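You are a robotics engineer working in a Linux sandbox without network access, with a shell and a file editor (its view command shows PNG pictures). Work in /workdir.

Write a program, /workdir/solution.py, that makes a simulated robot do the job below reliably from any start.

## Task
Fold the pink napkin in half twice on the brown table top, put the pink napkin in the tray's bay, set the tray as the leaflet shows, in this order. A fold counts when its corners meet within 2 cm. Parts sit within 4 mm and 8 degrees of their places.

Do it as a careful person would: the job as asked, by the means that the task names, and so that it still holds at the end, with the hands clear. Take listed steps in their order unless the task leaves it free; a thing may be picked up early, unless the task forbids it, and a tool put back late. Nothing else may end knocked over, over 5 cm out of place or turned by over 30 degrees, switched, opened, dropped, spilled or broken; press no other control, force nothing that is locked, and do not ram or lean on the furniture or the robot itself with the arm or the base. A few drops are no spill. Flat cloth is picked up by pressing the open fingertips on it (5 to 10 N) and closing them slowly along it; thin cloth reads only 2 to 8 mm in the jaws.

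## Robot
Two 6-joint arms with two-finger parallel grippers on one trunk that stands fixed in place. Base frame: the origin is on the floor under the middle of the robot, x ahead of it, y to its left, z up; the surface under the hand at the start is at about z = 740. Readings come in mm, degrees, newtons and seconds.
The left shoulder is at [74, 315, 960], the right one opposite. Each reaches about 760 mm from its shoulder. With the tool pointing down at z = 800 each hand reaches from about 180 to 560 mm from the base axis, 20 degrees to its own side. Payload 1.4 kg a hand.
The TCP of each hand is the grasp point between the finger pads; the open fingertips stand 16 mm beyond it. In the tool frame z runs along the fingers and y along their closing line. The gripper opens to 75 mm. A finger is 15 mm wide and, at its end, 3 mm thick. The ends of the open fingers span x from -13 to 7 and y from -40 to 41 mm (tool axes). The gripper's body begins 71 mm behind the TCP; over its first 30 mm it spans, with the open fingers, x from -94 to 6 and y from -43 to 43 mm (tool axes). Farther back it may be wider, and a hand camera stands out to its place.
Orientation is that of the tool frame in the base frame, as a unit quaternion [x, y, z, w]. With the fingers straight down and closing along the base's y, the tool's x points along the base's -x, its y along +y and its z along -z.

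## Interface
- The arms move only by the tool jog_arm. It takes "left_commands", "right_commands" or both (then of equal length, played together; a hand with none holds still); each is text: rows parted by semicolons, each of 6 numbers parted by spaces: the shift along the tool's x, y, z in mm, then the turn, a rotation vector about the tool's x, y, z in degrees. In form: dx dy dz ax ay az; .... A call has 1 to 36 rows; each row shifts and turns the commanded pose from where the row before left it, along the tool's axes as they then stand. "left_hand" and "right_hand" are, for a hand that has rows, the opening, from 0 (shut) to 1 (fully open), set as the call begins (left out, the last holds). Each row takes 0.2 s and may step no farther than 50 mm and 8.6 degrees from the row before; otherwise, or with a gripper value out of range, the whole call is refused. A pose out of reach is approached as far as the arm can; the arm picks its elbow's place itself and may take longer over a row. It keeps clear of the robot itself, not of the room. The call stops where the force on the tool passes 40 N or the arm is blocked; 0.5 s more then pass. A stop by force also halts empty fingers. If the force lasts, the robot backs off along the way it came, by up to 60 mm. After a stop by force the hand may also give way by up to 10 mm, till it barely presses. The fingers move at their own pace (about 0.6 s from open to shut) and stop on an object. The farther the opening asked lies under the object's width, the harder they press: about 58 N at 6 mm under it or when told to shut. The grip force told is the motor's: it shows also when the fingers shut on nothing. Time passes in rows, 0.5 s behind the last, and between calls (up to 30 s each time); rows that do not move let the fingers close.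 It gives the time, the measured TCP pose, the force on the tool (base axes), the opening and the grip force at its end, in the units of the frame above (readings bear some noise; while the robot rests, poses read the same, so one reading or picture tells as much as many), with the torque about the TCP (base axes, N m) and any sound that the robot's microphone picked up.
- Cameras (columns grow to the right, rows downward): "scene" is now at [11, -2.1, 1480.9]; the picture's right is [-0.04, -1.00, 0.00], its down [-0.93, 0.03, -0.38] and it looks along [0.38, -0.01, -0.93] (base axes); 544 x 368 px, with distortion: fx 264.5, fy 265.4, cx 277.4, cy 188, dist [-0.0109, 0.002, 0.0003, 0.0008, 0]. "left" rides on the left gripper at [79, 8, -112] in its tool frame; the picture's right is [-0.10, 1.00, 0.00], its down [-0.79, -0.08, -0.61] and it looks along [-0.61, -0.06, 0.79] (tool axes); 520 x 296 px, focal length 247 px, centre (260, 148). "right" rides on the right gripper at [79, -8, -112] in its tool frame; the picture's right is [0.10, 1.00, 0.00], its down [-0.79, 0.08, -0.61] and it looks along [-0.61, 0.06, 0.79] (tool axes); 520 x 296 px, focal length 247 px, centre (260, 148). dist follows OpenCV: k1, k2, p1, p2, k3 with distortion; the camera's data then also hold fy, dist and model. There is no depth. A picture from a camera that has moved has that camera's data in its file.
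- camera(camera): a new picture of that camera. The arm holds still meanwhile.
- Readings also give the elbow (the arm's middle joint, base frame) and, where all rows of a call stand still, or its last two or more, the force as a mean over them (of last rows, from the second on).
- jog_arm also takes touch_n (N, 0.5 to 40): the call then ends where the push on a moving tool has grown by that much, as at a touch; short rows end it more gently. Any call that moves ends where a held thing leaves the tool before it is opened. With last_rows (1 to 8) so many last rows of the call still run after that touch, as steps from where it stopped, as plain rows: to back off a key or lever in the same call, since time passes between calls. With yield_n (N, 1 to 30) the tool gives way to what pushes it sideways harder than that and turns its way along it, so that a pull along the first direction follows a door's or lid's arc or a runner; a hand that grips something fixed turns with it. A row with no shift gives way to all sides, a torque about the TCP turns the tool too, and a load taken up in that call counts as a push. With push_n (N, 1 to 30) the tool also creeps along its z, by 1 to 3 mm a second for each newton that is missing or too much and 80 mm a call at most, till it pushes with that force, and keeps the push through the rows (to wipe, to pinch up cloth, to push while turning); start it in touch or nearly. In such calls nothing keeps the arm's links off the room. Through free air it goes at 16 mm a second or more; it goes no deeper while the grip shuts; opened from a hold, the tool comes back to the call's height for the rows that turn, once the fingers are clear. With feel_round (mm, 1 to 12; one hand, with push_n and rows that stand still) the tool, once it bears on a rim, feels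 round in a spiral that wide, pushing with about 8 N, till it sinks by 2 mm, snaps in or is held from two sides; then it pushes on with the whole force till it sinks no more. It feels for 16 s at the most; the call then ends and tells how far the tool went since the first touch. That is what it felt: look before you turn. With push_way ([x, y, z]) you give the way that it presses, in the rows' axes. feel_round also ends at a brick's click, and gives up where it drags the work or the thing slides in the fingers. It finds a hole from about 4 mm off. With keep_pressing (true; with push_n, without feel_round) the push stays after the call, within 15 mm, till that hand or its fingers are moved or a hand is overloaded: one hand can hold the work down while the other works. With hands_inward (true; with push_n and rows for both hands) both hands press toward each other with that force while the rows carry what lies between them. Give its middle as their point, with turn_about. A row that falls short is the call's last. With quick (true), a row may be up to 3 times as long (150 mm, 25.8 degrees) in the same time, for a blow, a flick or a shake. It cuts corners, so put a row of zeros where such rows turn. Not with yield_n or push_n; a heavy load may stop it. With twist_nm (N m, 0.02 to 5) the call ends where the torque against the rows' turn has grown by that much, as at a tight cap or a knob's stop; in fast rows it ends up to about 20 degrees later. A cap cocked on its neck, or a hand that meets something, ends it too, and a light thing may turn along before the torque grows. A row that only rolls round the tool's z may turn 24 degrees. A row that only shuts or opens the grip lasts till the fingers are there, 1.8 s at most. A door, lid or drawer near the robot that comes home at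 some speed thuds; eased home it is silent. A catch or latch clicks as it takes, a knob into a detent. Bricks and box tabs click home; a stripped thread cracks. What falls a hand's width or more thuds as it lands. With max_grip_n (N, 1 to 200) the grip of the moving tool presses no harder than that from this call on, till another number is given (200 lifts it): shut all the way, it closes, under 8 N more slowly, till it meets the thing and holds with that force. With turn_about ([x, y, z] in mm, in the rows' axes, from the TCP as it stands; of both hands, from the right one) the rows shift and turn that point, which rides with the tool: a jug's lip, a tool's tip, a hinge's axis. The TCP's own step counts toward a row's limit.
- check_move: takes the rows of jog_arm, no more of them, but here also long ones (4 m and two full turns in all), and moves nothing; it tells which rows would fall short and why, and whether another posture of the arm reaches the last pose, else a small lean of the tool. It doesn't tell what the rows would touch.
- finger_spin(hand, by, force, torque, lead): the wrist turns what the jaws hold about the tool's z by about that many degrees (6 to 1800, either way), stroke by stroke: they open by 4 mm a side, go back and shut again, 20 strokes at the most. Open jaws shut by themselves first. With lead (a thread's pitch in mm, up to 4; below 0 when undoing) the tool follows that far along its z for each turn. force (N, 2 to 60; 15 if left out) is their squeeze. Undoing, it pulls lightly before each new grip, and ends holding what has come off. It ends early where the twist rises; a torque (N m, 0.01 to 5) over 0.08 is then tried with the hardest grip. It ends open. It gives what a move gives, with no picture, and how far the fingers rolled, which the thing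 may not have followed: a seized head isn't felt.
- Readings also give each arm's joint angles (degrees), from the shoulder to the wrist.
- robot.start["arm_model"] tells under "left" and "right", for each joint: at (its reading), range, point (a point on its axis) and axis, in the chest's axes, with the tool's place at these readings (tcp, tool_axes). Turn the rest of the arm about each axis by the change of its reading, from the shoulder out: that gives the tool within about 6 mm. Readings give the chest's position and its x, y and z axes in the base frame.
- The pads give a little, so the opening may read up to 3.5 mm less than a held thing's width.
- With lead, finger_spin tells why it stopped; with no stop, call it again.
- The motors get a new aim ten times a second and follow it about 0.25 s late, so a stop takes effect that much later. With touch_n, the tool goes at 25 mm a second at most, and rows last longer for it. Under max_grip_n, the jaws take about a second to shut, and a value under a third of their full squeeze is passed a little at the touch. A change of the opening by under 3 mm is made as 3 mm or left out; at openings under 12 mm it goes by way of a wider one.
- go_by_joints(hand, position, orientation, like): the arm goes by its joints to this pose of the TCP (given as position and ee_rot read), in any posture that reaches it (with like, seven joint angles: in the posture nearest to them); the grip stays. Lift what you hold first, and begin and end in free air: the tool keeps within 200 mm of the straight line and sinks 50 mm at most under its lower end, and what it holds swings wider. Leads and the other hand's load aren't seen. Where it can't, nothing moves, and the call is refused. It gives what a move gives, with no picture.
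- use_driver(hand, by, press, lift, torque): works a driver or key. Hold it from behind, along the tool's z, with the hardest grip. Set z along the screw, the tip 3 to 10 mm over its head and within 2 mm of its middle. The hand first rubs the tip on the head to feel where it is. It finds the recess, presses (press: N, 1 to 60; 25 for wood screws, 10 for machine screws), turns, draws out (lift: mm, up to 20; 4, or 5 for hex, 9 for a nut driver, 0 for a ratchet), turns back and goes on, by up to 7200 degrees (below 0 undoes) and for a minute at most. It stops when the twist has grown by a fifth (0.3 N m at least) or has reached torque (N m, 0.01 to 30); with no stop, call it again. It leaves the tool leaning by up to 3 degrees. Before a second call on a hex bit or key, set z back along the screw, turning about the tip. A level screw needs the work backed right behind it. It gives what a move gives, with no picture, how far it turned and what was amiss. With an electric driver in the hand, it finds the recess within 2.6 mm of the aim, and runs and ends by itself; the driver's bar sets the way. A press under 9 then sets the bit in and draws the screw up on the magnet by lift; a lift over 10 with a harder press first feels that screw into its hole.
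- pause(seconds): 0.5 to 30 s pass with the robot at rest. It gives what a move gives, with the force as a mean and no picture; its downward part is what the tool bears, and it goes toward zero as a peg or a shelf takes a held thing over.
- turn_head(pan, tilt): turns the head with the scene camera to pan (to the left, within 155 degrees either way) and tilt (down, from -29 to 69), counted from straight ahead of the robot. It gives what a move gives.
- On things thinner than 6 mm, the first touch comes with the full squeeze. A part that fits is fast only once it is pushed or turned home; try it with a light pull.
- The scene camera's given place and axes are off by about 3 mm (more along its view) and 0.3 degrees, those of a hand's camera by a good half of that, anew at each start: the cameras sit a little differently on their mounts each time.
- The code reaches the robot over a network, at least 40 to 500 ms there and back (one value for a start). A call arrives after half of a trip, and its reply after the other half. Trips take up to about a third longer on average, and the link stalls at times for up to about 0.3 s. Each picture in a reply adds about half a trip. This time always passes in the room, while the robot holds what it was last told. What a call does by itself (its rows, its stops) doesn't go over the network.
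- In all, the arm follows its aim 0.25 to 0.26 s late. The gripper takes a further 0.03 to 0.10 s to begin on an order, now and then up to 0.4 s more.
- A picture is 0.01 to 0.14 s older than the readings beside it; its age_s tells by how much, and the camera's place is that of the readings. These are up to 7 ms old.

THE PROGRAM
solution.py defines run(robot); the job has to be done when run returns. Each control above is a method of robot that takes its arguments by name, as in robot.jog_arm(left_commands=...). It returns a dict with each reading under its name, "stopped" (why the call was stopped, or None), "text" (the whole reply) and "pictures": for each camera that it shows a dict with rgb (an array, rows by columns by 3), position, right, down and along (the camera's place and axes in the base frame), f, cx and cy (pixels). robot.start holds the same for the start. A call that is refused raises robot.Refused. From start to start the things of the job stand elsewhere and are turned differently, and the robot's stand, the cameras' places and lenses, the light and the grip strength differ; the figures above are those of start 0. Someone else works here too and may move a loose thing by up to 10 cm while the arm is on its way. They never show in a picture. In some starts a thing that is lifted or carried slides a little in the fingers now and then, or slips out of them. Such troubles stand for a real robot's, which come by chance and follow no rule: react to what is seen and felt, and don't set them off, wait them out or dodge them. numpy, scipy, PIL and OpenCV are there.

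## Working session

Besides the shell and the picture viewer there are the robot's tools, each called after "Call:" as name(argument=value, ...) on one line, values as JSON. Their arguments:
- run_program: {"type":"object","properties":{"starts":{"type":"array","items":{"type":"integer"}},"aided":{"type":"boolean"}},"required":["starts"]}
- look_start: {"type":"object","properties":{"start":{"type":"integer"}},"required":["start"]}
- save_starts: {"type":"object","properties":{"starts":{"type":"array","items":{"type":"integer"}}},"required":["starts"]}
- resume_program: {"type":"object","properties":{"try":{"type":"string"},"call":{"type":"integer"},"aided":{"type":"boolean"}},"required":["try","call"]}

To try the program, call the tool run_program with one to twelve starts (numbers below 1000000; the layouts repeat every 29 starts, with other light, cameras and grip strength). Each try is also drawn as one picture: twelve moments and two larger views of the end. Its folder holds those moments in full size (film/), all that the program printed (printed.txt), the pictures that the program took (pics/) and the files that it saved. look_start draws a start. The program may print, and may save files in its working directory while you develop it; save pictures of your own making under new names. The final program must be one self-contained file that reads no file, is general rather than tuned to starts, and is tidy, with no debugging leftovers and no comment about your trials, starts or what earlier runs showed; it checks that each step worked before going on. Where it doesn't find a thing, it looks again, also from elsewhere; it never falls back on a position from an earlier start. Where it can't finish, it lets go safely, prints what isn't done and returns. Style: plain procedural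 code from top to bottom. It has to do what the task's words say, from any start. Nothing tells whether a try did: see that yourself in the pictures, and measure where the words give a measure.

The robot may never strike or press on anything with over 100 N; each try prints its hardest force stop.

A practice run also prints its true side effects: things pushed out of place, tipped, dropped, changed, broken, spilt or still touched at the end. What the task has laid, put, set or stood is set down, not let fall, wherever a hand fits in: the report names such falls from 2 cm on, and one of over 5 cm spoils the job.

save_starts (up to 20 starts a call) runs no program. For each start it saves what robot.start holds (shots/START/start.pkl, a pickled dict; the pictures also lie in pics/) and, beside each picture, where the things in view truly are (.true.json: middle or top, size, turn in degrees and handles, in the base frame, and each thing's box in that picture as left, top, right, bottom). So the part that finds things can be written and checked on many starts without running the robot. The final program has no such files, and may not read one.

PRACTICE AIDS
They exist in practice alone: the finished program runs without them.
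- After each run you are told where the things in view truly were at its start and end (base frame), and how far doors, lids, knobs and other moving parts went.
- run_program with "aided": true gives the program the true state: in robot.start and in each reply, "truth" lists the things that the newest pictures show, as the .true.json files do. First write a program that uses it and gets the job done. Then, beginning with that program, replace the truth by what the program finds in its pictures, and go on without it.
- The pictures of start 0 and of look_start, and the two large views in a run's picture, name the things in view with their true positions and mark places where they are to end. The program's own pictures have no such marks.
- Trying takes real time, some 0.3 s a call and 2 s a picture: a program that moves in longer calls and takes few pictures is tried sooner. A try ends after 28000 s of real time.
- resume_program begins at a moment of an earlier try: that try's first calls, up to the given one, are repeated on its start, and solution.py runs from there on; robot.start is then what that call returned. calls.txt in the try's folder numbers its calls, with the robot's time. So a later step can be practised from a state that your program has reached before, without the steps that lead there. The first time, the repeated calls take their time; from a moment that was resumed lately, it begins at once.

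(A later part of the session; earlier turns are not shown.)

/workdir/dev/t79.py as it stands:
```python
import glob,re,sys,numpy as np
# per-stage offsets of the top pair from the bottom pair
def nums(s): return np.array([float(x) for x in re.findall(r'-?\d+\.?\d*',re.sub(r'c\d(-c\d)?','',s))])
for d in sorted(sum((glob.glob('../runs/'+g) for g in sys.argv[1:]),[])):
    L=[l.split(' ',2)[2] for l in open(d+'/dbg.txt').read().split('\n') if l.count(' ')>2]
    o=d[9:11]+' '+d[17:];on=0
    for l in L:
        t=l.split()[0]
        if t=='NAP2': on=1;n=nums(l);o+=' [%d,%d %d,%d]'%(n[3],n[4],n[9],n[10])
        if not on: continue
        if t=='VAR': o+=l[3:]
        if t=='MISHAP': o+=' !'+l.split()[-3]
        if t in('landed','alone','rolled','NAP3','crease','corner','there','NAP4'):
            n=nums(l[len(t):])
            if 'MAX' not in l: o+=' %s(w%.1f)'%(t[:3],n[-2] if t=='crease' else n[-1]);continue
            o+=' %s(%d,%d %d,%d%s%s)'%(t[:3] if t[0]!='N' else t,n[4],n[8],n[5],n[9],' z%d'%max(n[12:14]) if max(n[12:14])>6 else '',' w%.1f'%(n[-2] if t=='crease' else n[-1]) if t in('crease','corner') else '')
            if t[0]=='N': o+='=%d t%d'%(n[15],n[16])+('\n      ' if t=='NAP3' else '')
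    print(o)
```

```bash
cd /workdir/dev; cat /tmp/t112.txt; python3 t79.py '087*'; for d in ../runs/087*; do echo ${d: -3} $(grep -E " (drawn|EXC|MISHAP|STOPPED) " $d/dbg.txt | cut -d' ' -f3- | cut -c1-120) $(grep -E " lay " $d/dbg.txt | tail -1 | cut -d' ' -f3-) $(grep " quarter " $d/dbg.txt | sed 's/.*inset//'); done
```

```text
[690.   0. 740.] [744.   -5.2 740. ] [('flute', array([582., 306., 799.])), ('sleeve', array([384., 266., 762.])), ('vase', array([430., 343., 782.])), ('flute', array([553., 214., 799.])), ('bottle', array([503., 307., 832.])), ('rose', array([736., 367., 749.])), ('block', array([510., 385., 761.]))]
-60 0 None 2
   62 83:-99 -83:-99 98:-99 -68:-99 68:-99 -98:-99 113:-99 -53:-99 53:-99 -113:-99 125:-99 -40:-99 40:-99 -125:-99
   48 83:-99 -83:-99 98:-99 -68:-99 68:-99 -98:-99 113:-99 -53:-99 53:-99 -113:-99 125:-99 -40:-99 40:-99 -125:-99
   30 83:-99 -83:-99 98:-99 -68:-99 68:-99 -98:-99 113:-99 -53:-99 53:-99 -113:-99 125:-99 -40:-99 40:-99 -125:-99
-60 5 None 2
   62 83:-99 -83:-99 98:-99 -68:-99 68:-99 -98:-99 113:-99 -53:-99 53:-99 -113:-99 125:-99 -40:-99 40:-99 -125:-99
   48 83:-99 -83:-99 98:-99 -68:-99 68:-99 -98:-99 113:-99 -53:-99 53:-99 -113:-99 125:-99 -40:-99 40:-99 -125:-99
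   30 83:-99 -83:-99 98:-99 -68:-99 68:-99 -98:-99 113:-99 -53:-99 53:-99 -113:-99 125:-99 -40:-99 40:-99 -125:-99
120 0 None 2
   62 83:-99 -83:-99 98:-99 -68:-99 68:-99 -98:-99 113:-99 -53:-99 53:-99 -113:-99 125:-99 -40:-99 40:-99 -125:-99
   48 83:-99 -83:-99 98:-99 -68:-99 68:-99 -98:-99 113:-99 -53:-99 53:-99 -113:-99 125:-99 -40:-99 40:-99 -125:-99
   30 83:-99 -83:-99 98:-99 -68:-99 68:-99 -98:-99 113:-99 -53:-99 53:-99 -113:-99 125:-99 -40:-99 40:-99 -125:-99
120 5 None 2
   62 83:-99 -83:-99 98:-99 -68:-99 68:-99 -98:-99 113:-99 -53:-99 53:-99 -113:-99 125:-99 -40:-99 40:-99 -125:-99
   48 83:-99 -83:-99 98:-99 -68:-99 68:-99 -98:-99 113:-99 -53:-99 53:-99 -113:-99 125:-99 -40:-99 40:-99 -125:-99
   30 83:-99 -83:-99 98:-99 -68:-99 68:-99 -98:-99 113:-99 -53:-99 53:-99 -113:-99 125:-99 -40:-99 40:-99 -125:-99
87 436 [742,-1 0,-7] cre(w1.9) cor(w2.3) lan(-6,-39 -17,-48 z49) alo(-1,-39 -13,-48 z51) NAP3(-4,-2 -8,-8)=11 t23
       cre(-4,-3 -6,-11 w1.9) cre(-4,-2 -7,-10 w1.5) cre(-3,-3 -5,-13 w1.5) cre(-4,-3 -6,-11 w1.9) cre(-4,-3 -4,-12 w1.5) cor(-4,-3 -3,-12 w3.0) alo(-4,-3 -3,-12) the(-4,-3 -3,-13) NAP4(-3,-3 -2,-14)=14 t37
87 444 [745,1 -2,-2] cre(w2.0) cor(w2.1) lan(-13,-33 -17,-36 z40) alo(-12,-33 -16,-36 z34) NAP3(-9,17 -9,15)=26 t26
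       cre(-10,15 -9,12 w1.8) cre(-9,15 -10,11 w2.8) cor(-8,13 -7,7 w4.1) alo(-8,13 -7,7) the(-6,12 -6,5) NAP4(-6,12 -5,5)=20 t38
87 450 [742,-2 0,-4] cre(w2.0) cor(w2.0) lan(-10,-37 -18,-42 z48) alo(-5,-40 -13,-45 z46) NAP3(-2,0 -6,-3)=9 t24
       cre(-1,0 -4,-5 w1.6) cre(-1,-1 -5,-7 w1.6) cre(-1,-1 -4,-7 w1.6) cre(0,-1 -4,-7 w3.1) cor(0,-1 -3,-5 w3.1) alo(1,-1 -3,-4) the(0,-2 -3,-8) NAP4(0,-2 -3,-8)=12 t30
87 494 [742,-9 0,-3] cre(w1.9) cor(w2.2) lan(-10,-41 -16,-45 z49) alo(-4,-41 -10,-46 z47) NAP3(-6,-2 -8,-5)=9 t22
       cre(-4,-2 -6,-5 w1.9) cre(-4,-2 -6,-7 w1.9) cre(-4,-3 -5,-8 w1.9) cre(-4,-3 -4,-9 w3.1) cor(-1,-3 1,-10 w4.7) alo(-1,-3 2,-10) the(-1,-2 0,-9) NAP4(-1,-2 -1,-9)=9 t40
87 512 [742,-4 0,-4] cre(w1.8) cor(w2.0) lan(-10,-29 -14,-33 z45) alo(-7,-28 -12,-32 z45) NAP3(-5,11 -5,6)=16 t23
       cre(-4,10 -3,4 w1.8) cre(-1,9 -1,3 w3.6) cor(2,5 2,-1 w4.2) alo(3,5 3,-1) the(4,1 4,-5) NAP4(4,1 4,-6)=9 t40
87 529 [742,-1 0,-1] cre(w1.8) cor(w2.0) lan(-8,-50 -13,-55 z45) alo(-9,-49 -14,-54 z47) NAP3(-7,-6 -6,-9)=11 t25
       cre(-7,-7 -6,-12 w1.8) cre(-7,-6 -6,-12 w1.8) cre(-7,-7 -5,-15 w1.6) cre(-7,-6 -6,-14 w1.8) cre(-7,-7 -5,-16 w2.8) cor(-6,-7 -5,-16 w2.8) alo(-6,-7 -5,-16) the(-6,-6 -8,-15) NAP4(-6,-5 -8,-14)=16 t24
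87 547 [742,-1 0,-3] cre(w1.8) cor(w2.1) lan(-11,-30 -15,-34 z45) alo(-5,-32 -9,-37 z44) NAP3(-2,5 -4,2)=12 t26
       cre(-1,5 -2,1 w1.8) cre(-1,5 -1,0 w3.9) cor(3,4 2,-2 w3.3) alo(3,4 2,-2) the(4,1 2,-5) NAP4(5,1 3,-5)=12 t29
87 552 [742,-3 0,0] cre(w1.7) cor(w2.0) lan(-9,-45 -13,-48 z50) alo(-8,-45 -12,-48 z51) NAP3(-4,-4 -3,-8)=8 t23
       cre(-4,-4 -3,-9 w2.7) cor(-4,-5 -1,-12 w2.4) alo(-4,-5 -1,-12) the(-3,-4 -3,-12) NAP4(-3,-4 -3,-11)=11 t29
87 560 [742,0 0,-1] cre(w1.9) cor(w2.1) lan(-12,-32 -17,-37 z46) alo(-7,-30 -12,-34 z42) NAP3(-4,8 -6,3 z13)=17 t27
       cre(-3,8 -3,3 w1.9) cre(-3,7 -3,1 w3.1) cor(1,3 0,-3 w3.8) alo(1,3 -1,-3) the(2,1 -2,-4) NAP4(1,2 -2,-3)=10 t39
87 562 [741,3 1,-3] cre(w2.4) cor(w2.1) lan(-9,-36 -15,-41 z47) alo(-7,-35 -13,-40 z48) NAP3(-8,2 -5,0)=14 t40
       cre(-8,2 -5,-1 w2.7) cor(-8,1 -4,-2 w3.0) alo(-7,1 -3,-2) the(-5,-1 -1,-5) NAP4(-5,-1 -1,-6)=10 t42
87 564 [743,3 0,-2] cre(w1.9) cor(w2.2) lan(-9,-32 -12,-35 z40) alo(-4,-30 -7,-33 z40) NAP3(2,10 2,7 z7)=14 t34
       cre(3,10 3,7 w1.9) cre(4,9 3,7 w1.9) cre(4,9 4,6 w3.0) cor(5,7 5,5 w3.3) alo(5,7 5,5) the(7,1 5,1) NAP4(7,2 5,2)=9 t36
87 566 [742,-2 0,-3] cre(w1.8) cor(w2.1) lan(-8,-40 -13,-44 z46) alo(-5,-39 -11,-43 z47) NAP3(-3,1 -2,-4)=6 t21
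       cre(-2,0 0,-8 w1.8) cre(-2,-1 -2,-8 w1.8) cre(-3,-1 -2,-11 w1.6) cre(-2,-1 -2,-10 w1.8) cre(-3,-1 -3,-11 w1.8) cor(-3,-1 -2,-11 w3.4) alo(-3,-1 -2,-11) the(-3,-2 -2,-11) NAP4(-3,-1 -3,-11)=11 t22
436 drawn 24.1 drawn 24.1 lay [360.7 27. 0. ] [0 0] 30 190.3 20 38 12 55 18
444 drawn 22.6 drawn 21.2 lay [381.3 -69.3 -2.9] [-6 0] 30 220.0 20 38
450 drawn 21.9 drawn 22.0 STOPPED stopped in row 2 (left hand): the force on the tool passed its limit at 40 N (the readings are from after the st lay [380. 19.1 0.1] [-6 0] 30 220.0 20 38 12 55
494 drawn 18.8 drawn 22.6 lay [360. -6.4 0.1] [0 0] 30 199.0 20 38 12 55
512 drawn 20.3 drawn 19.8 lay [380.7 -92.4 0. ] [0 0] 15 220.0 20 38
529 drawn 24.5 drawn 18.2 STOPPED stopped in row 2 (left hand): the force on the tool passed its limit at 40 N (the readings are from after the st lay [378.9 115.9 3. ] [0 0] 30 220.0 20 38 12 55 18
547 MISHAP the rose is not where it was drawn 19.5 drawn 19.4 lay [380.3 24.1 -0.8] [-6 0] 15 220.0 20 38
552 drawn 25.5 drawn 22.4 lay [359.1 -5.4 2.4] [0 0] 30 195.9 20
560 drawn 23.4 drawn 17.1 lay [380.6 -73.2 -1.3] [0 0] 30 220.0 20 38
562 drawn 19.3 drawn 21.1 lay [380.9 73.7 -2.8] [-6 0] 30 220.0 20
564 drawn 17.6 drawn 21.2 lay [380. -23.9 0.1] [-6 0] 30 220.0 20 38 12
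566 drawn 20.4 drawn 20.3 lay [379.9 30.4 0.2] [0 0] 30 220.0 20 38 12 55 18
```

```bash
cd /workdir/dev; cp -r src src_087; cat src/40_napkin*; cat t112.py
```

```text
# ---------------------------------------------------------------- the napkin: what all steps share

NAPKIN = 324.0
PINCH_WIDTH, PINCH_FORCE = 50.0, 8.0
FLAPS = (42.0, 45.0)


def flat_pose(point, yaw):
    return shift([point[0], point[1], TABLE]) @ turn(Z, yaw)


def napkin_outline(camera='scene'):
    """Points on the napkin's outline, as far as a camera sees it."""
    view = look(camera)
    return on_plane(view, napkin_edge(view), TABLE + 2)


def find_napkin():
    for _ in range(3):
        park_both()
        outline = napkin_outline()
        if len(outline) > 60:
            return outline
    raise Mishap('the napkin is not to be seen')


def expect_napkin(outline):
    """Make sure that the napkin still lies within this outline."""
    gaps = norm(napkin_outline()[:, None] - outline, axis=-1).min(1)
    dbg('still', len(gaps), np.percentile(gaps, 75) if len(gaps) else -1)  # DEV
    if len(gaps) > 30 and np.percentile(gaps, 75) > 10:
        raise Mishap('the napkin has been moved')


def edge_at(points, axis, way, low=-999, high=999):
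    """Where an outline ends along an axis, going this way, between two values of the other axis."""
    reach = way * points[(points[:, 1 - axis] > low) & (points[:, 1 - axis] < high), axis]
    return way * np.median(reach[reach > np.percentile(reach, 97) - 14]) if len(reach) > 3 else np.nan


def sure(*measures):
    if np.isnan(measures).any():
        raise Mishap('an edge of the napkin is not to be seen')
    return measures


def napkin_frame(outline):
    """The level pose in the middle of the near edge, with the napkin's depth and width."""
    frame = flat_pose(outline.mean(0), (cv2.minAreaRect(outline[:, :2].astype(np.float32))[2] + 45) % 90 - 45)
    for _ in range(2):
        local = carried(inv(frame), outline)
        right, left = (edge_at(local, Y, way) for way in (-1, 1))
        inner = (right + left) / 2
        nears = sure(edge_at(local, X, -1, right, inner), edge_at(local, X, -1, inner, left))
        skew = np.degrees(2 * (nears[0] - nears[1]) / (left - right))
        frame = frame @ shift([np.mean(nears), inner, 0]) @ turn(Z, skew)
    return frame, edge_at(carried(inv(frame), outline), X, 1), left - right


def tip_pose(point, yaw, pitch):
    """The tool pose whose fingertips touch down at this point."""
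    pose = tool_pose(point, yaw, pitch)
    lean = (UP @ pose[..., :3, :3])[..., :1]
    return pose @ shift(np.array([1.5, 0, 0]) - FINGERTIP + np.clip(lean / 0.1, -1, 1) * [7.5, 0, 0])


def fingertips(hand):
    return place_of(tool(hand) @ shift(FINGERTIP - [1.5, 0, 0]))


def leaning(pose, toward, angle):
    """The pose with the hand leant over toward a heading, about its fingertips."""
    tip = shift(place_of(pose @ shift(FINGERTIP))) @ turn(Z, toward)
    return tip @ turn(Y, angle) @ inv(tip) @ pose


def eased(hand, path):
    """The path with the hand leant toward its shoulder wherever the joints need that."""
    tilts, back = np.arange(0, 56, 4), bearing(hand, place_of(path)) + 180
    slack = np.minimum(leeway(hand, leaning(path, back, tilts[:, None])), 8)
    need = gaussian_filter1d(maximum_filter1d(tilts[slack.argmax(0)], 7).astype(float), 1.3)
    return leaning(path, back, need)


def room_for_both(paths, width=12):
    apart = gap_between(*(body_points(hand, paths[hand][::2], width) for hand in SIDE)).min()
    return min(apart - 12, *(clearance(hand, paths[hand][::2], width, table=20, other=paths[OTHER[hand]][::2]).min()
                             for hand in SIDE))


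def room_on_table(frame, low, high):
    """How far a patch keeps from the table's edge and from all that stands on the table."""
    points = carried(frame, np.array(list(product(*np.linspace(low, high, 12).T, [8]))))
    gaps = [gap_to_edge(points), gap_to_fittings(points)]
    return np.min(gaps + [gap_to_thing(thing, points) for thing in WORLD.things])


def approach(hand, pose, width, height=25):
    reach_for(hand, raised(pose, height), 1.5, max_grip_n=200, **{hand + '_hand': width / JAWS})


def lift_off(hands, height=22):
    for hand in hands:
        ARM[hand].push = np.zeros(3)
    follow({hand: line(tool(hand), raised(tool(hand), height), count=5) for hand in hands}, free=False)
    for hand in hands:
        renew_aim(hand)


def holds_cloth(hand):
    return 1.0 < ARM[hand].width < 14


def expect_cloth(*hands):
    if not all(map(holds_cloth, hands)):
        raise Mishap('the fingers have missed the napkin')


def draw_off(width, ways):
    """Open the fingers to this width and take them off the cloth by way of these shifts."""
    jog({hand: np.zeros((3, 6)) for hand in ways}, **{hand + '_hand': width / JAWS for hand in ways})
    paths = {hand: lines([ARM[hand].goal] + [shift(by) @ ARM[hand].goal for by in way], 7) for hand, way in ways.items()}
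    follow({hand: eased(hand, path) if leeway(hand, path).min() < 1 else path for hand, path in paths.items()})


# ---------------------------------------------------------------- turning it over, and the first fold

def pinch(grips):
    """Press the open fingertips on the cloth, rock them until both bear on it, and close them along it."""
    follow({hand: line(tool(hand), raised(grip, 8), count=4) for hand, grip in grips.items()})
    follow({hand: line(raised(grip, 8), raised(grip, -2), count=4) for hand, grip in grips.items()}, free=False)
    for hand in grips:
        ARM[hand].push = -PINCH_FORCE * UP
    follow({hand: [raised(grip, -2)] for hand, grip in grips.items()}, free=False)
    for gain in (6, 5, 4, 3):
        dbg('  rock', *['%s %.2f %d' % (hand[0], ARM[hand].torque[Y], ARM[hand].force[Z]) for hand in grips])  # DEV
        rows = {hand: [row_to(hand, leaning(ARM[hand].aim, 0, gain * ARM[hand].torque[Y])), np.zeros(6)]
                for hand in grips if abs(ARM[hand].torque[Y]) > 0.11}
        if rows:
            jog(rows)
    dbg('  rock', *['%s %.2f %d' % (hand[0], ARM[hand].torque[Y], ARM[hand].force[Z]) for hand in grips])  # DEV
    jog({hand: np.zeros((14, 6)) for hand in grips}, push_n=PINCH_FORCE, **{hand + '_hand': 0.0 for hand in grips})
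    lift_off(grips, 12)
    r4('pinched')  # DEV
    expect_cloth(*grips)


def line_across(outline, rows):
    """The level pose in the middle of a line, and its length. Its ends lie this far from the near edge."""
    near, _, width = napkin_frame(outline)
    local, ends = carried(inv(near), outline), []
    for side, row in zip((1, -1), rows):
        x = edge_at(local, X, -1, *sorted(side * (width / 2 - np.array([14, 50])))) + row
        ends.append(sure(x, edge_at(local, Y, side, x - 25, x + 25), 0))
    left, right = carried(near, np.array(ends))
    return flat_pose((left + right) / 2, heading(left - right) - 90), norm(left - right)


def lay_paths(start, end, width, keys, lean, pitches):
    """Paths that lift the napkin by a line across it and lay it down again, this line leading.

    The keys are (x from the end, height, rows) on the way.
    """
    paths = {}
    for (hand, side), pitch in zip(SIDE.items(), pitches):
        grip = tip_pose([0, side * (width / 2 - 11), 1], -90 * side, pitch)
        held = leaning(shift([0, side * max(2, 160 - width / 2), 0]) @ grip, 180, lean)
        poses = [start @ raised(grip, 12)] + [end @ shift([x, 0, height]) @ held for x, height, _ in keys]
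        legs = [line(*leg, count=key[2]) for *leg, key in zip(poses, poses[1:], keys)]
        paths[hand] = np.concatenate([[start @ grip], eased(hand, np.concatenate(legs))])
    return paths


def plan_lay(start, ends, width, keys_to, leans, pitches):
    """Paths that leave the hands room. Of ends, leans and pitches, the first ones are the best."""
    choices = []
    for hand, side in SIDE.items():
        grips = start @ tip_pose(np.tile([0, side * (width / 2 - 11), 1.0], (len(pitches), 1)), -90 * side, pitches)
        room = clearance(hand, np.array([grips, raised(grips, 25)]), PINCH_WIDTH, table=20,
                         other=parking_pose(OTHER[hand]), slack=3)
        choices.append(pitches[room.min(0) > 7])
    options = product(enumerate(ends[:8]), enumerate(leans), product(choices[0], choices[1][:2]))
    for (_, end), (_, lean), pair in sorted(options, key=lambda one: one[0][0] + 3 * one[1][0] + norm(one[2]) / 4):
        paths = lay_paths(start, end, width, keys_to(end), lean, pair)
        if room_for_both(paths) > 7:
            dbg('lay', pose_step(end)[[0, 1, 5]], np.array(pair), lean, keys_to(end)[1][0])  # DEV
            return paths
    raise Crowded('the hands have no room beside the napkin')


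def take_up(outline, paths):
    for hand, path in paths.items():
        approach(hand, path[0], PINCH_WIDTH)
    expect_napkin(outline)
    # A pinch that misses rumples the napkin. Turning it over and back again makes it lie smooth.
    WORLD.turns_due = WORLD.turns_due or 2
    pinch({hand: path[0] for hand, path in paths.items()})


def expect_even_pinch(outline):
    """Fingers that gather the cloth from both sides draw its near edge in by about half their opening."""
    near, _, width = napkin_frame(outline)
    before, after = (carried(inv(near), points) for points in (outline, napkin_outline()))
    for side in (1, -1):
        band = sorted(side * (width / 2 - np.array([14, 50])))
        drawn = edge_at(after, X, -1, *band) - edge_at(before, X, -1, *band)
        dbg('drawn', drawn)  # DEV
        if drawn < 8 or 2 * PINCH_WIDTH > drawn > PINCH_WIDTH:
            raise Mishap('the fingers have gathered the napkin unevenly')


def lay_down(paths, last_rows):
    """Before the last rows the hands stop, so that the napkin hangs still."""
    follow({hand: path[1:-last_rows] for hand, path in paths.items()})
    r4('hang')  # DEV
    follow({hand: path[-last_rows:] for hand, path in paths.items()})
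    r4('laid')  # DEV


def places_to_lay(near, goal_x, low, high, rate):
    """Level poses in line with the napkin whose patch has room, the best rated first."""
    ends = [near @ shift([goal_x - near[0, 3] + x, y, 0]) @ turn(Z, yaw)
            for x, y, yaw in product(range(-40, 81, 20), range(-8, 25, 8), (0, -heading(near[:3, 0])))]
    rooms = np.array([room_on_table(end, low, high) for end in ends])
    rated = [(rate(end) + min(room, 15), end) for end, room in zip(ends, rooms) if room > -2]
    return [end for _, end in sorted(rated, key=lambda entry: -entry[0])]


def turn_napkin_over(pitches):
    """Its corners nest best when the folds are made from its other side.

    It is lifted close to its near edge and laid down away from the robot. A flap stays on top.
    """
    outline = find_napkin()
    start, width = line_across(outline, FLAPS)
    hang = 251
    goal_x = max(WORLD.table[0] - TABLE_HALF[0] + 22 + hang, 550)
    dbg('line', pose_step(start)[[0, 1, 5]], width)  # DEV

    def keys_to(end):
        return ((start[0, 3] - end[0, 3] + 80, hang + 45, 20), (-hang - 50, hang + 45, 10),
                (-hang - 35, hang + 10, 6), (-40, 14, 27), (0, 7, 6))

    ends = places_to_lay(start, goal_x, (-hang - 5, -width / 2), (22, width / 2),
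                         lambda end: -0.2 * abs(end[0, 3] - goal_x))
    paths = plan_lay(start, ends, width, keys_to, (0, 15, 30), pitches)
    take_up(outline, paths)
    lay_down(paths, 33)
    WORLD.turns_due -= 1
    draw_off(16, {hand: ([12, 0, 3], [12, 0, 48]) for hand in SIDE})


def first_fold(pitches):
    outline = find_napkin()
    start, width = line_across(outline, [NAPKIN / 2] * 2)
    dbg('line', pose_step(start)[[0, 1, 5]], width, 'depth', napkin_frame(outline)[1])  # DEV

    def trail_to(end):
        """How far beyond the end the napkin can hang, short of the leaflet. It needs that way to pull straight."""
        return np.clip(WORLD.leaflet[0, 3] - end[0, 3] - 5, 165, 220)

    def keys_to(end):
        trail = trail_to(end)
        return ((start[0, 3] - end[0, 3], 185, 12), (trail, 176, 10), (min(trail - 14, 194), 160, 5),
                (0.72 * trail, 147, 5), (0.42 * trail, 80, 9), (0, 7, 15))

    def rate(end):
        room = hold_room(end @ shift([-10, -width / 2, 0]))
        return min(room, 14) - 0.1 * abs(end[0, 3] - 385) + 0.5 * min(trail_to(end), 195)

    ends = places_to_lay(start, 380, (-14, -width / 2), (NAPKIN / 2, width / 2), rate)
    paths = plan_lay(start, ends, width, keys_to, (30, 15), pitches)
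    take_up(outline, paths)
    expect_even_pinch(outline)
    lay_down(paths, 34)
    draw_off(16, {hand: ([-30, 0, 3], [-30, 0, 48]) for hand in SIDE})


# ---------------------------------------------------------------- the second fold

# Where the left hand takes the strip, from the right end of its crease, and where the right hand
# takes it, from the corners at that end: (across, along).
CREASE_HOLD, CORNER_HOLD = np.array([16.0, 36, 0]), np.array([-28.0, 22, 0])
RUN_UP = 40.0


def scoop_pose(point, yaw, lean, width, swing=0):
    """The hand on its side, with its lower fingertip at this point."""
    pose = tool_pose(point, yaw, lean, 90) @ turn(Y, swing) @ shift([1.5, width / 2, -16])
    return raised(pose, point[2] - carried(pose, finger_points(width, -1))[:, 2].min())


def hold_poses(strip, corner=(155, 0, 0)):
    """Where the left hand scoops the crease, and where the right one goes under the end and stops."""
    return (strip @ scoop_pose(CREASE_HOLD, -20, 40, 40),
            strip @ scoop_pose([55, CORNER_HOLD[1] + 6, 0], 102, 40, 50, -15),
            strip @ scoop_pose(corner + CORNER_HOLD, 102, 40, 50, -15))


def hold_room(strip):
    crease, entry, corner = hold_poses(strip)
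    left = np.array([shift(-RUN_UP * strip[:3, 0]) @ crease, crease])
    right = np.array([shift(-30 * strip[:3, 1] + 8 * UP) @ entry, corner])
    return min(clearance(hand, poses, 40, table=20, other=parking_pose(OTHER[hand])).min()
               for hand, poses in zip(SIDE, (left, right)))


def feel_table(hand, pose):
    """Touch down at a pose on the table. Gives how much higher the table seems there."""
    follow({hand: line(tool(hand), raised(pose, -10), count=8)}, free=False)
    return carried(tool(hand), finger_points(ARM[hand].width, -1))[:, 2].min() - TABLE


def slide_to(hand, goal):
    """Slide a fingertip along just over the table, making up step by step for what the joints lag.

    Where it catches on the table, it goes on a little higher. Gives the pose that it came to aim at.
    """
    lead, rise = np.zeros(3), 0
    for pose in [*line(raised(tool(hand), goal[2, 3] - tool(hand)[2, 3]), goal, 6.5), goal]:
        follow({hand: [shift(lead + rise * UP) @ pose]}, free=False, onward=True)
        lag = place_of(raised(pose, rise) - tool(hand))
        lead = np.clip(lead + 0.6 * lag, -7, 7)
        if norm(lag[:2]) > 3.5 and ARM[hand].force[Z] > 5.5:
            rise = min(rise + 2, 6)
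        dbg('  slide', I(lag), rise)  # DEV
    return raised(goal, rise)


def clamp(hand, pose, width):
    """Bring the upper finger down on what lies on the lower one."""
    follow({hand: line(pose, pose @ shift([0, 6 - width / 2, 0]), count=3)}, free=False, **{hand + '_hand': 12 / JAWS})
    open_to(hand, 0, 4)
    expect_cloth(hand)


def corner_of(points, near, ways):
    """The outermost corner of an outline near a point, looking these ways along x and y."""
    close = points[norm(points[:, :2] - near[:2], axis=1) < 45]
    if len(close) < 8:
        return None
    reach = close[:, :2] @ ways
    return (close[reach > reach.max() - 3].mean(0) + [*ways, 0]) * [1, 1, 0]


def scoop_near_edge(outline, frame, grip, width):
    """The left hand slides a finger under the near edge and takes hold."""
    start = shift(-RUN_UP * frame[:3, 0]) @ grip
    approach('left', start, width, 18)
    expect_napkin(outline)
    height = feel_table('left', start) + 1.5
    clamp('left', raised(slide_to('left', raised(grip, height)), 1.5), width)
    r4('crease')  # DEV


def lift_near_edge(frame):
    """The left hand lifts what it has scooped. Gives the pose at which it took hold."""
    held, across, along = tool('left'), frame[:3, 0], frame[:3, 1]
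    glide('left', shift(42 * UP + 12 * along + 10 * across) @ leaning(held, heading(along), 30), 8)
    return held


def reach_under(outside, entry, grip, left_goal):
    """The right hand goes under all layers of the lifted end, and takes them as the left one comes down."""
    start = shift(outside + 8 * UP) @ entry
    approach('right', start, 50)
    peep('before')  # DEV
    follow({'right': lines([tool('right'), start, raised(entry, 3)], 7)})
    height = feel_table('right', entry) + 2
    glide('right', raised(entry, height), 6)
    follow({'right': line(tool('right'), raised(grip, height), count=16),
            'left': line(tool('left'), left_goal, count=16)})
    peep('under')  # DEV
    clamp('right', raised(grip, height), 50)
    r4('corner')  # DEV


def carry_paths(strip, goals):
    """Arcs over the strip's middle. The left hand rolls and swings round, as when turning a page."""
    angles, yaw, points = np.linspace(0, np.pi, 37)[1:], heading(strip[:3, 0]), {}
    shares, turned = 0.35 * (1 - np.cos(angles)) + 0.3 * angles / np.pi, np.clip((angles / np.pi - 0.05) / 0.73, 0, 1)
    for hand, goal in zip(SIDE, goals):
        way = goal - fingertips(hand)
        points[hand] = fingertips(hand) + np.outer(shares, way) + np.outer((0.35 * norm(way) - 20) * np.sin(angles), UP)
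    tip = shift([1.5, 0, 0] - FINGERTIP)
    right = eased('right', tool_pose(points['right'], yaw + 102, 40 - 25 * shares, 90) @ turn(Y, -15) @ tip)
    lefts = [eased('left', tool_pose(points['left'], yaw - 20 + swing * turned,
                                     40 + lean * turned + 10 * np.sin(angles), 90 - roll * turned) @ tip)
             for swing, lean, roll in ((22, 9, 146), (14, 7, 152), (7, 4, 158), (0, 2, 160), (0, 0, 145))]
    rooms = [min(clearance('left', left[9:], 4, table=20, other=right[9:]).min(), 2) for left in lefts]
    dbg('page', np.array(rooms, float))  # DEV
    return {'left': lefts[np.argmax(rooms)], 'right': right}


def second_fold():
    outline = find_napkin()
    near = napkin_frame(outline)[0]
    local = carried(inv(near), outline)
    right, left = sure(*(edge_at(local, Y, way, 40, 140) for way in (-1, 1)))
    crease, far = sure(*(edge_at(local, X, way, right + 12, right + 50) for way in (-1, 1)))
    strip = near @ shift([crease - 4, right, 0])
    across, along = strip[:3, 0], strip[:3, 1]
    corner = np.array(sure(far - crease + 4, edge_at(local, Y, -1, far - 40, far - 8) - right, 0))
    dbg('strip', pose_step(strip)[[0, 1, 5]], 'corner', corner[:2], corner_of(carried(inv(strip), outline), corner, (1, -1)), left - right, 'c', carried(inv(strip), C())[:, :2].ravel().astype(int))  # DEV
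    crease_grip, entry, corner_grip = hold_poses(strip, corner)
    scoop_near_edge(outline, strip, crease_grip, 40)
    reach_under(-32 * along, entry, corner_grip, raised(lift_near_edge(strip), 4))
    if ARM['right'].width < 1.75:
        raise Mishap('the fingers have only one layer')
    holds = {hand: carried(inv(strip), fingertips(hand)[None])[0] - corner for hand in SIDE}

    # Pull the strip taut and toward the right arm.
    pull = np.clip(strip[1, 3] + NAPKIN - 110, 22, 110)
    follow({hand: lines([tool(hand), raised(tool(hand), 25), shift(35 * UP - (pull + more) * along) @ tool(hand)], 7)
            for hand, more in zip(SIDE, (0, 10))})
    expect_cloth(*SIDE)

    # Stop on the way up, to see the corners that are to be met. Small differences count only in part.
    pulled = (corner + holds['right'] - carried(inv(strip), fingertips('right')[None])[0])[Y]
    guess = np.array([corner[0] - 7, left - right - pulled - 6, 0])
    goals = carried(strip, guess + [holds['left'] * [1, -1, 0] + [-4, -32, 24], holds['right'] * [1, -1, 0] + [-1, -2, 16]])
    paths = carry_paths(strip, goals)
    follow({hand: path[:14] for hand, path in paths.items()})
    target = corner_of(carried(inv(strip), napkin_outline('right')), guess, (1, 1))
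    dbg('end', target, 'guess', guess[:2], 'c', carried(inv(strip), C())[:, :2].ravel().astype(int), 'holds', holds['left'][:2], holds['right'][:2])  # DEV
    seen = 0 * UP if target is None else target - guess
    change = strip[:3, :3] @ (seen - np.clip([0.5, 0.7, 0] * seen, -8, 8))
    changes = shift(np.outer(np.minimum(np.arange(1, 23) / 14, 1), change))
    follow({hand: changes @ path[14:] for hand, path in paths.items()})
    expect_cloth(*SIDE)
    r4('landed')  # DEV
    dbg('tips', I(fingertips('right') - C()[0]), I(fingertips('left') - C()[0]), 'miss', *[I(fingertips(h) - g - change) for h, g in zip(SIDE, goals)])  # DEV
    peep('landed')  # DEV

    # The corners stand up between the right fingers, which stroke them over as they leave.
    draw_off(14, {'left': (-32 * across + 8 * UP, -36 * across + 50 * UP)})
    settle({'right': ARM['right'].goal}, 2.5)
    r4('alone')  # DEV
    draw_off(20, {'right': (34 * along + 3 * UP, 38 * along + 50 * UP)})
    look('right')  # DEV


# ---------------------------------------------------------------- into the bay

BAY = np.array([-42.0, 0, TRAY_FLOOR])
BITE = 38.0


def drag_path(grip, goal):
    """Into line with the bay and low over its wall, so that the napkin trails flat behind its crease."""
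    along = WORLD.tray[:3, 1]
    run, high = place_of(grip - goal) @ along, raised(goal, 12)
    keys = [grip, shift(30 * UP - 25 * along) @ grip, shift(0.55 * run * along) @ high, shift(50 * along) @ high, goal]
    return eased('right', lines(keys, 9))


def lies_in_bay(outline):
    return np.percentile(carried(inv(WORLD.tray), outline)[:, Y], 90) < TRAY_HALF[Y]


def take_folded_corner():
    """The left hand takes the corner where the creases meet. Gives the level pose midway along the last one.

    The finger may go in between the two halves. The jaws then read too little, and it tries beside that spot.
    """
    for attempt, inset in enumerate((20, 38, 12, 55, 18)):
        if attempt:
            draw_off(12, {'left': ([-30, 0, 4], [-34, 0, 45])})
        outline = find_napkin()
        right = sure(edge_at(outline, Y, -1))[0]
        near, far = sure(*(edge_at(outline, X, way, right + 45, right + 120) for way in (-1, 1)))
        right = np.fmin(edge_at(outline, Y, -1, near + 8, near + 50), right + 15)
        edge, crease = sure(edge_at(outline, X, -1, right + 12, right + 20 + max(inset, 25)),
                            edge_at(outline, Y, -1, near + 50, far - 50))
        corner, middle = flat_pose([edge - 4, right], 0), flat_pose([(near + far) / 2 - 3, crease], 0)
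        dbg('quarter', place_of(corner), place_of(middle), far - near, edge_at(outline, Y, 1) - crease, 'inset', inset)  # DEV
        scoop_near_edge(outline, corner, corner @ scoop_pose([18, inset, 0], -30, 42, 50), 50)
        if ARM['left'].width > 2.15:
            break
    return middle


def put_napkin_in_bay():
    """The left hand lifts the folded corner; the right one takes the middle of the crease and draws it in."""
    if lies_in_bay(find_napkin()):
        return
    find_tray_again(look('scene'))
    middle = take_folded_corner()
    across, along = middle[:3, 0], middle[:3, 1]
    grip, held = middle @ scoop_pose([0, BITE, 0], 96, 50, 50, -8), lift_near_edge(middle)
    reach_under(-(BITE + 14) * along, shift(-16 * across) @ grip, grip, raised(leaning(held, 90, 30), 10))
    draw_off(16, {'left': (-28 * across + 4 * UP, -28 * across + 45 * UP)})
    r4('alone')  # DEV

    goal = WORLD.tray @ shift(BAY + [0, -NAPKIN / 4 - 3, 20]) @ inv(middle) @ grip @ shift([0, -19, 0])
    follow({'right': drag_path(tool('right'), goal)})
    expect_cloth('right')
    r4('there')  # DEV
    draw_off(46, {'right': (8 * UP - 34 * along, 60 * UP - 40 * along)})
    WORLD.mind_napkin = True
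    if not lies_in_bay(find_napkin()):
        raise Mishap('the napkin has not come into the bay')
from off import *
exec(open('errs.txt').read())
world_from_shot(4);WORLD.mind_napkin=True;WORLD.surveyed=True
print(WORLD.table,place_of(WORLD.leaflet),[(t.kind,middle_of(t)) for t in WORLD.things])
for h in SIDE: ARM[h].errors=np.array(ERRS[555][h])
WORLD.things=[t for t in WORLD.things if t.kind in('flute','rose','block')]
rose=[t for t in WORLD.things if t.kind=='rose'][0]
for yaw in (-60,120):
  for dx in (0,5):
    rose.pose=lying_pose('rose',np.array([736.+dx,367,740]),yaw);t=time.time();p=plan_closer(rose)
    print(yaw,dx,None if p is None else (p.hand,p.room,place_of(p.take),place_of(p.goal)),round(time.time()-t),flush=True)
    for h in ACROSS['rose'][0]:
        o=[]
        for a in ACROSS['rose'][1]:
            tools,rating,room=best_poses('left',rose,rose.pose[None],grip_pose(h,a,9),29,[25]);o.append('%d:%d'%(a,room.max(initial=-99)))
        print('  ',h,*o,flush=True)
```

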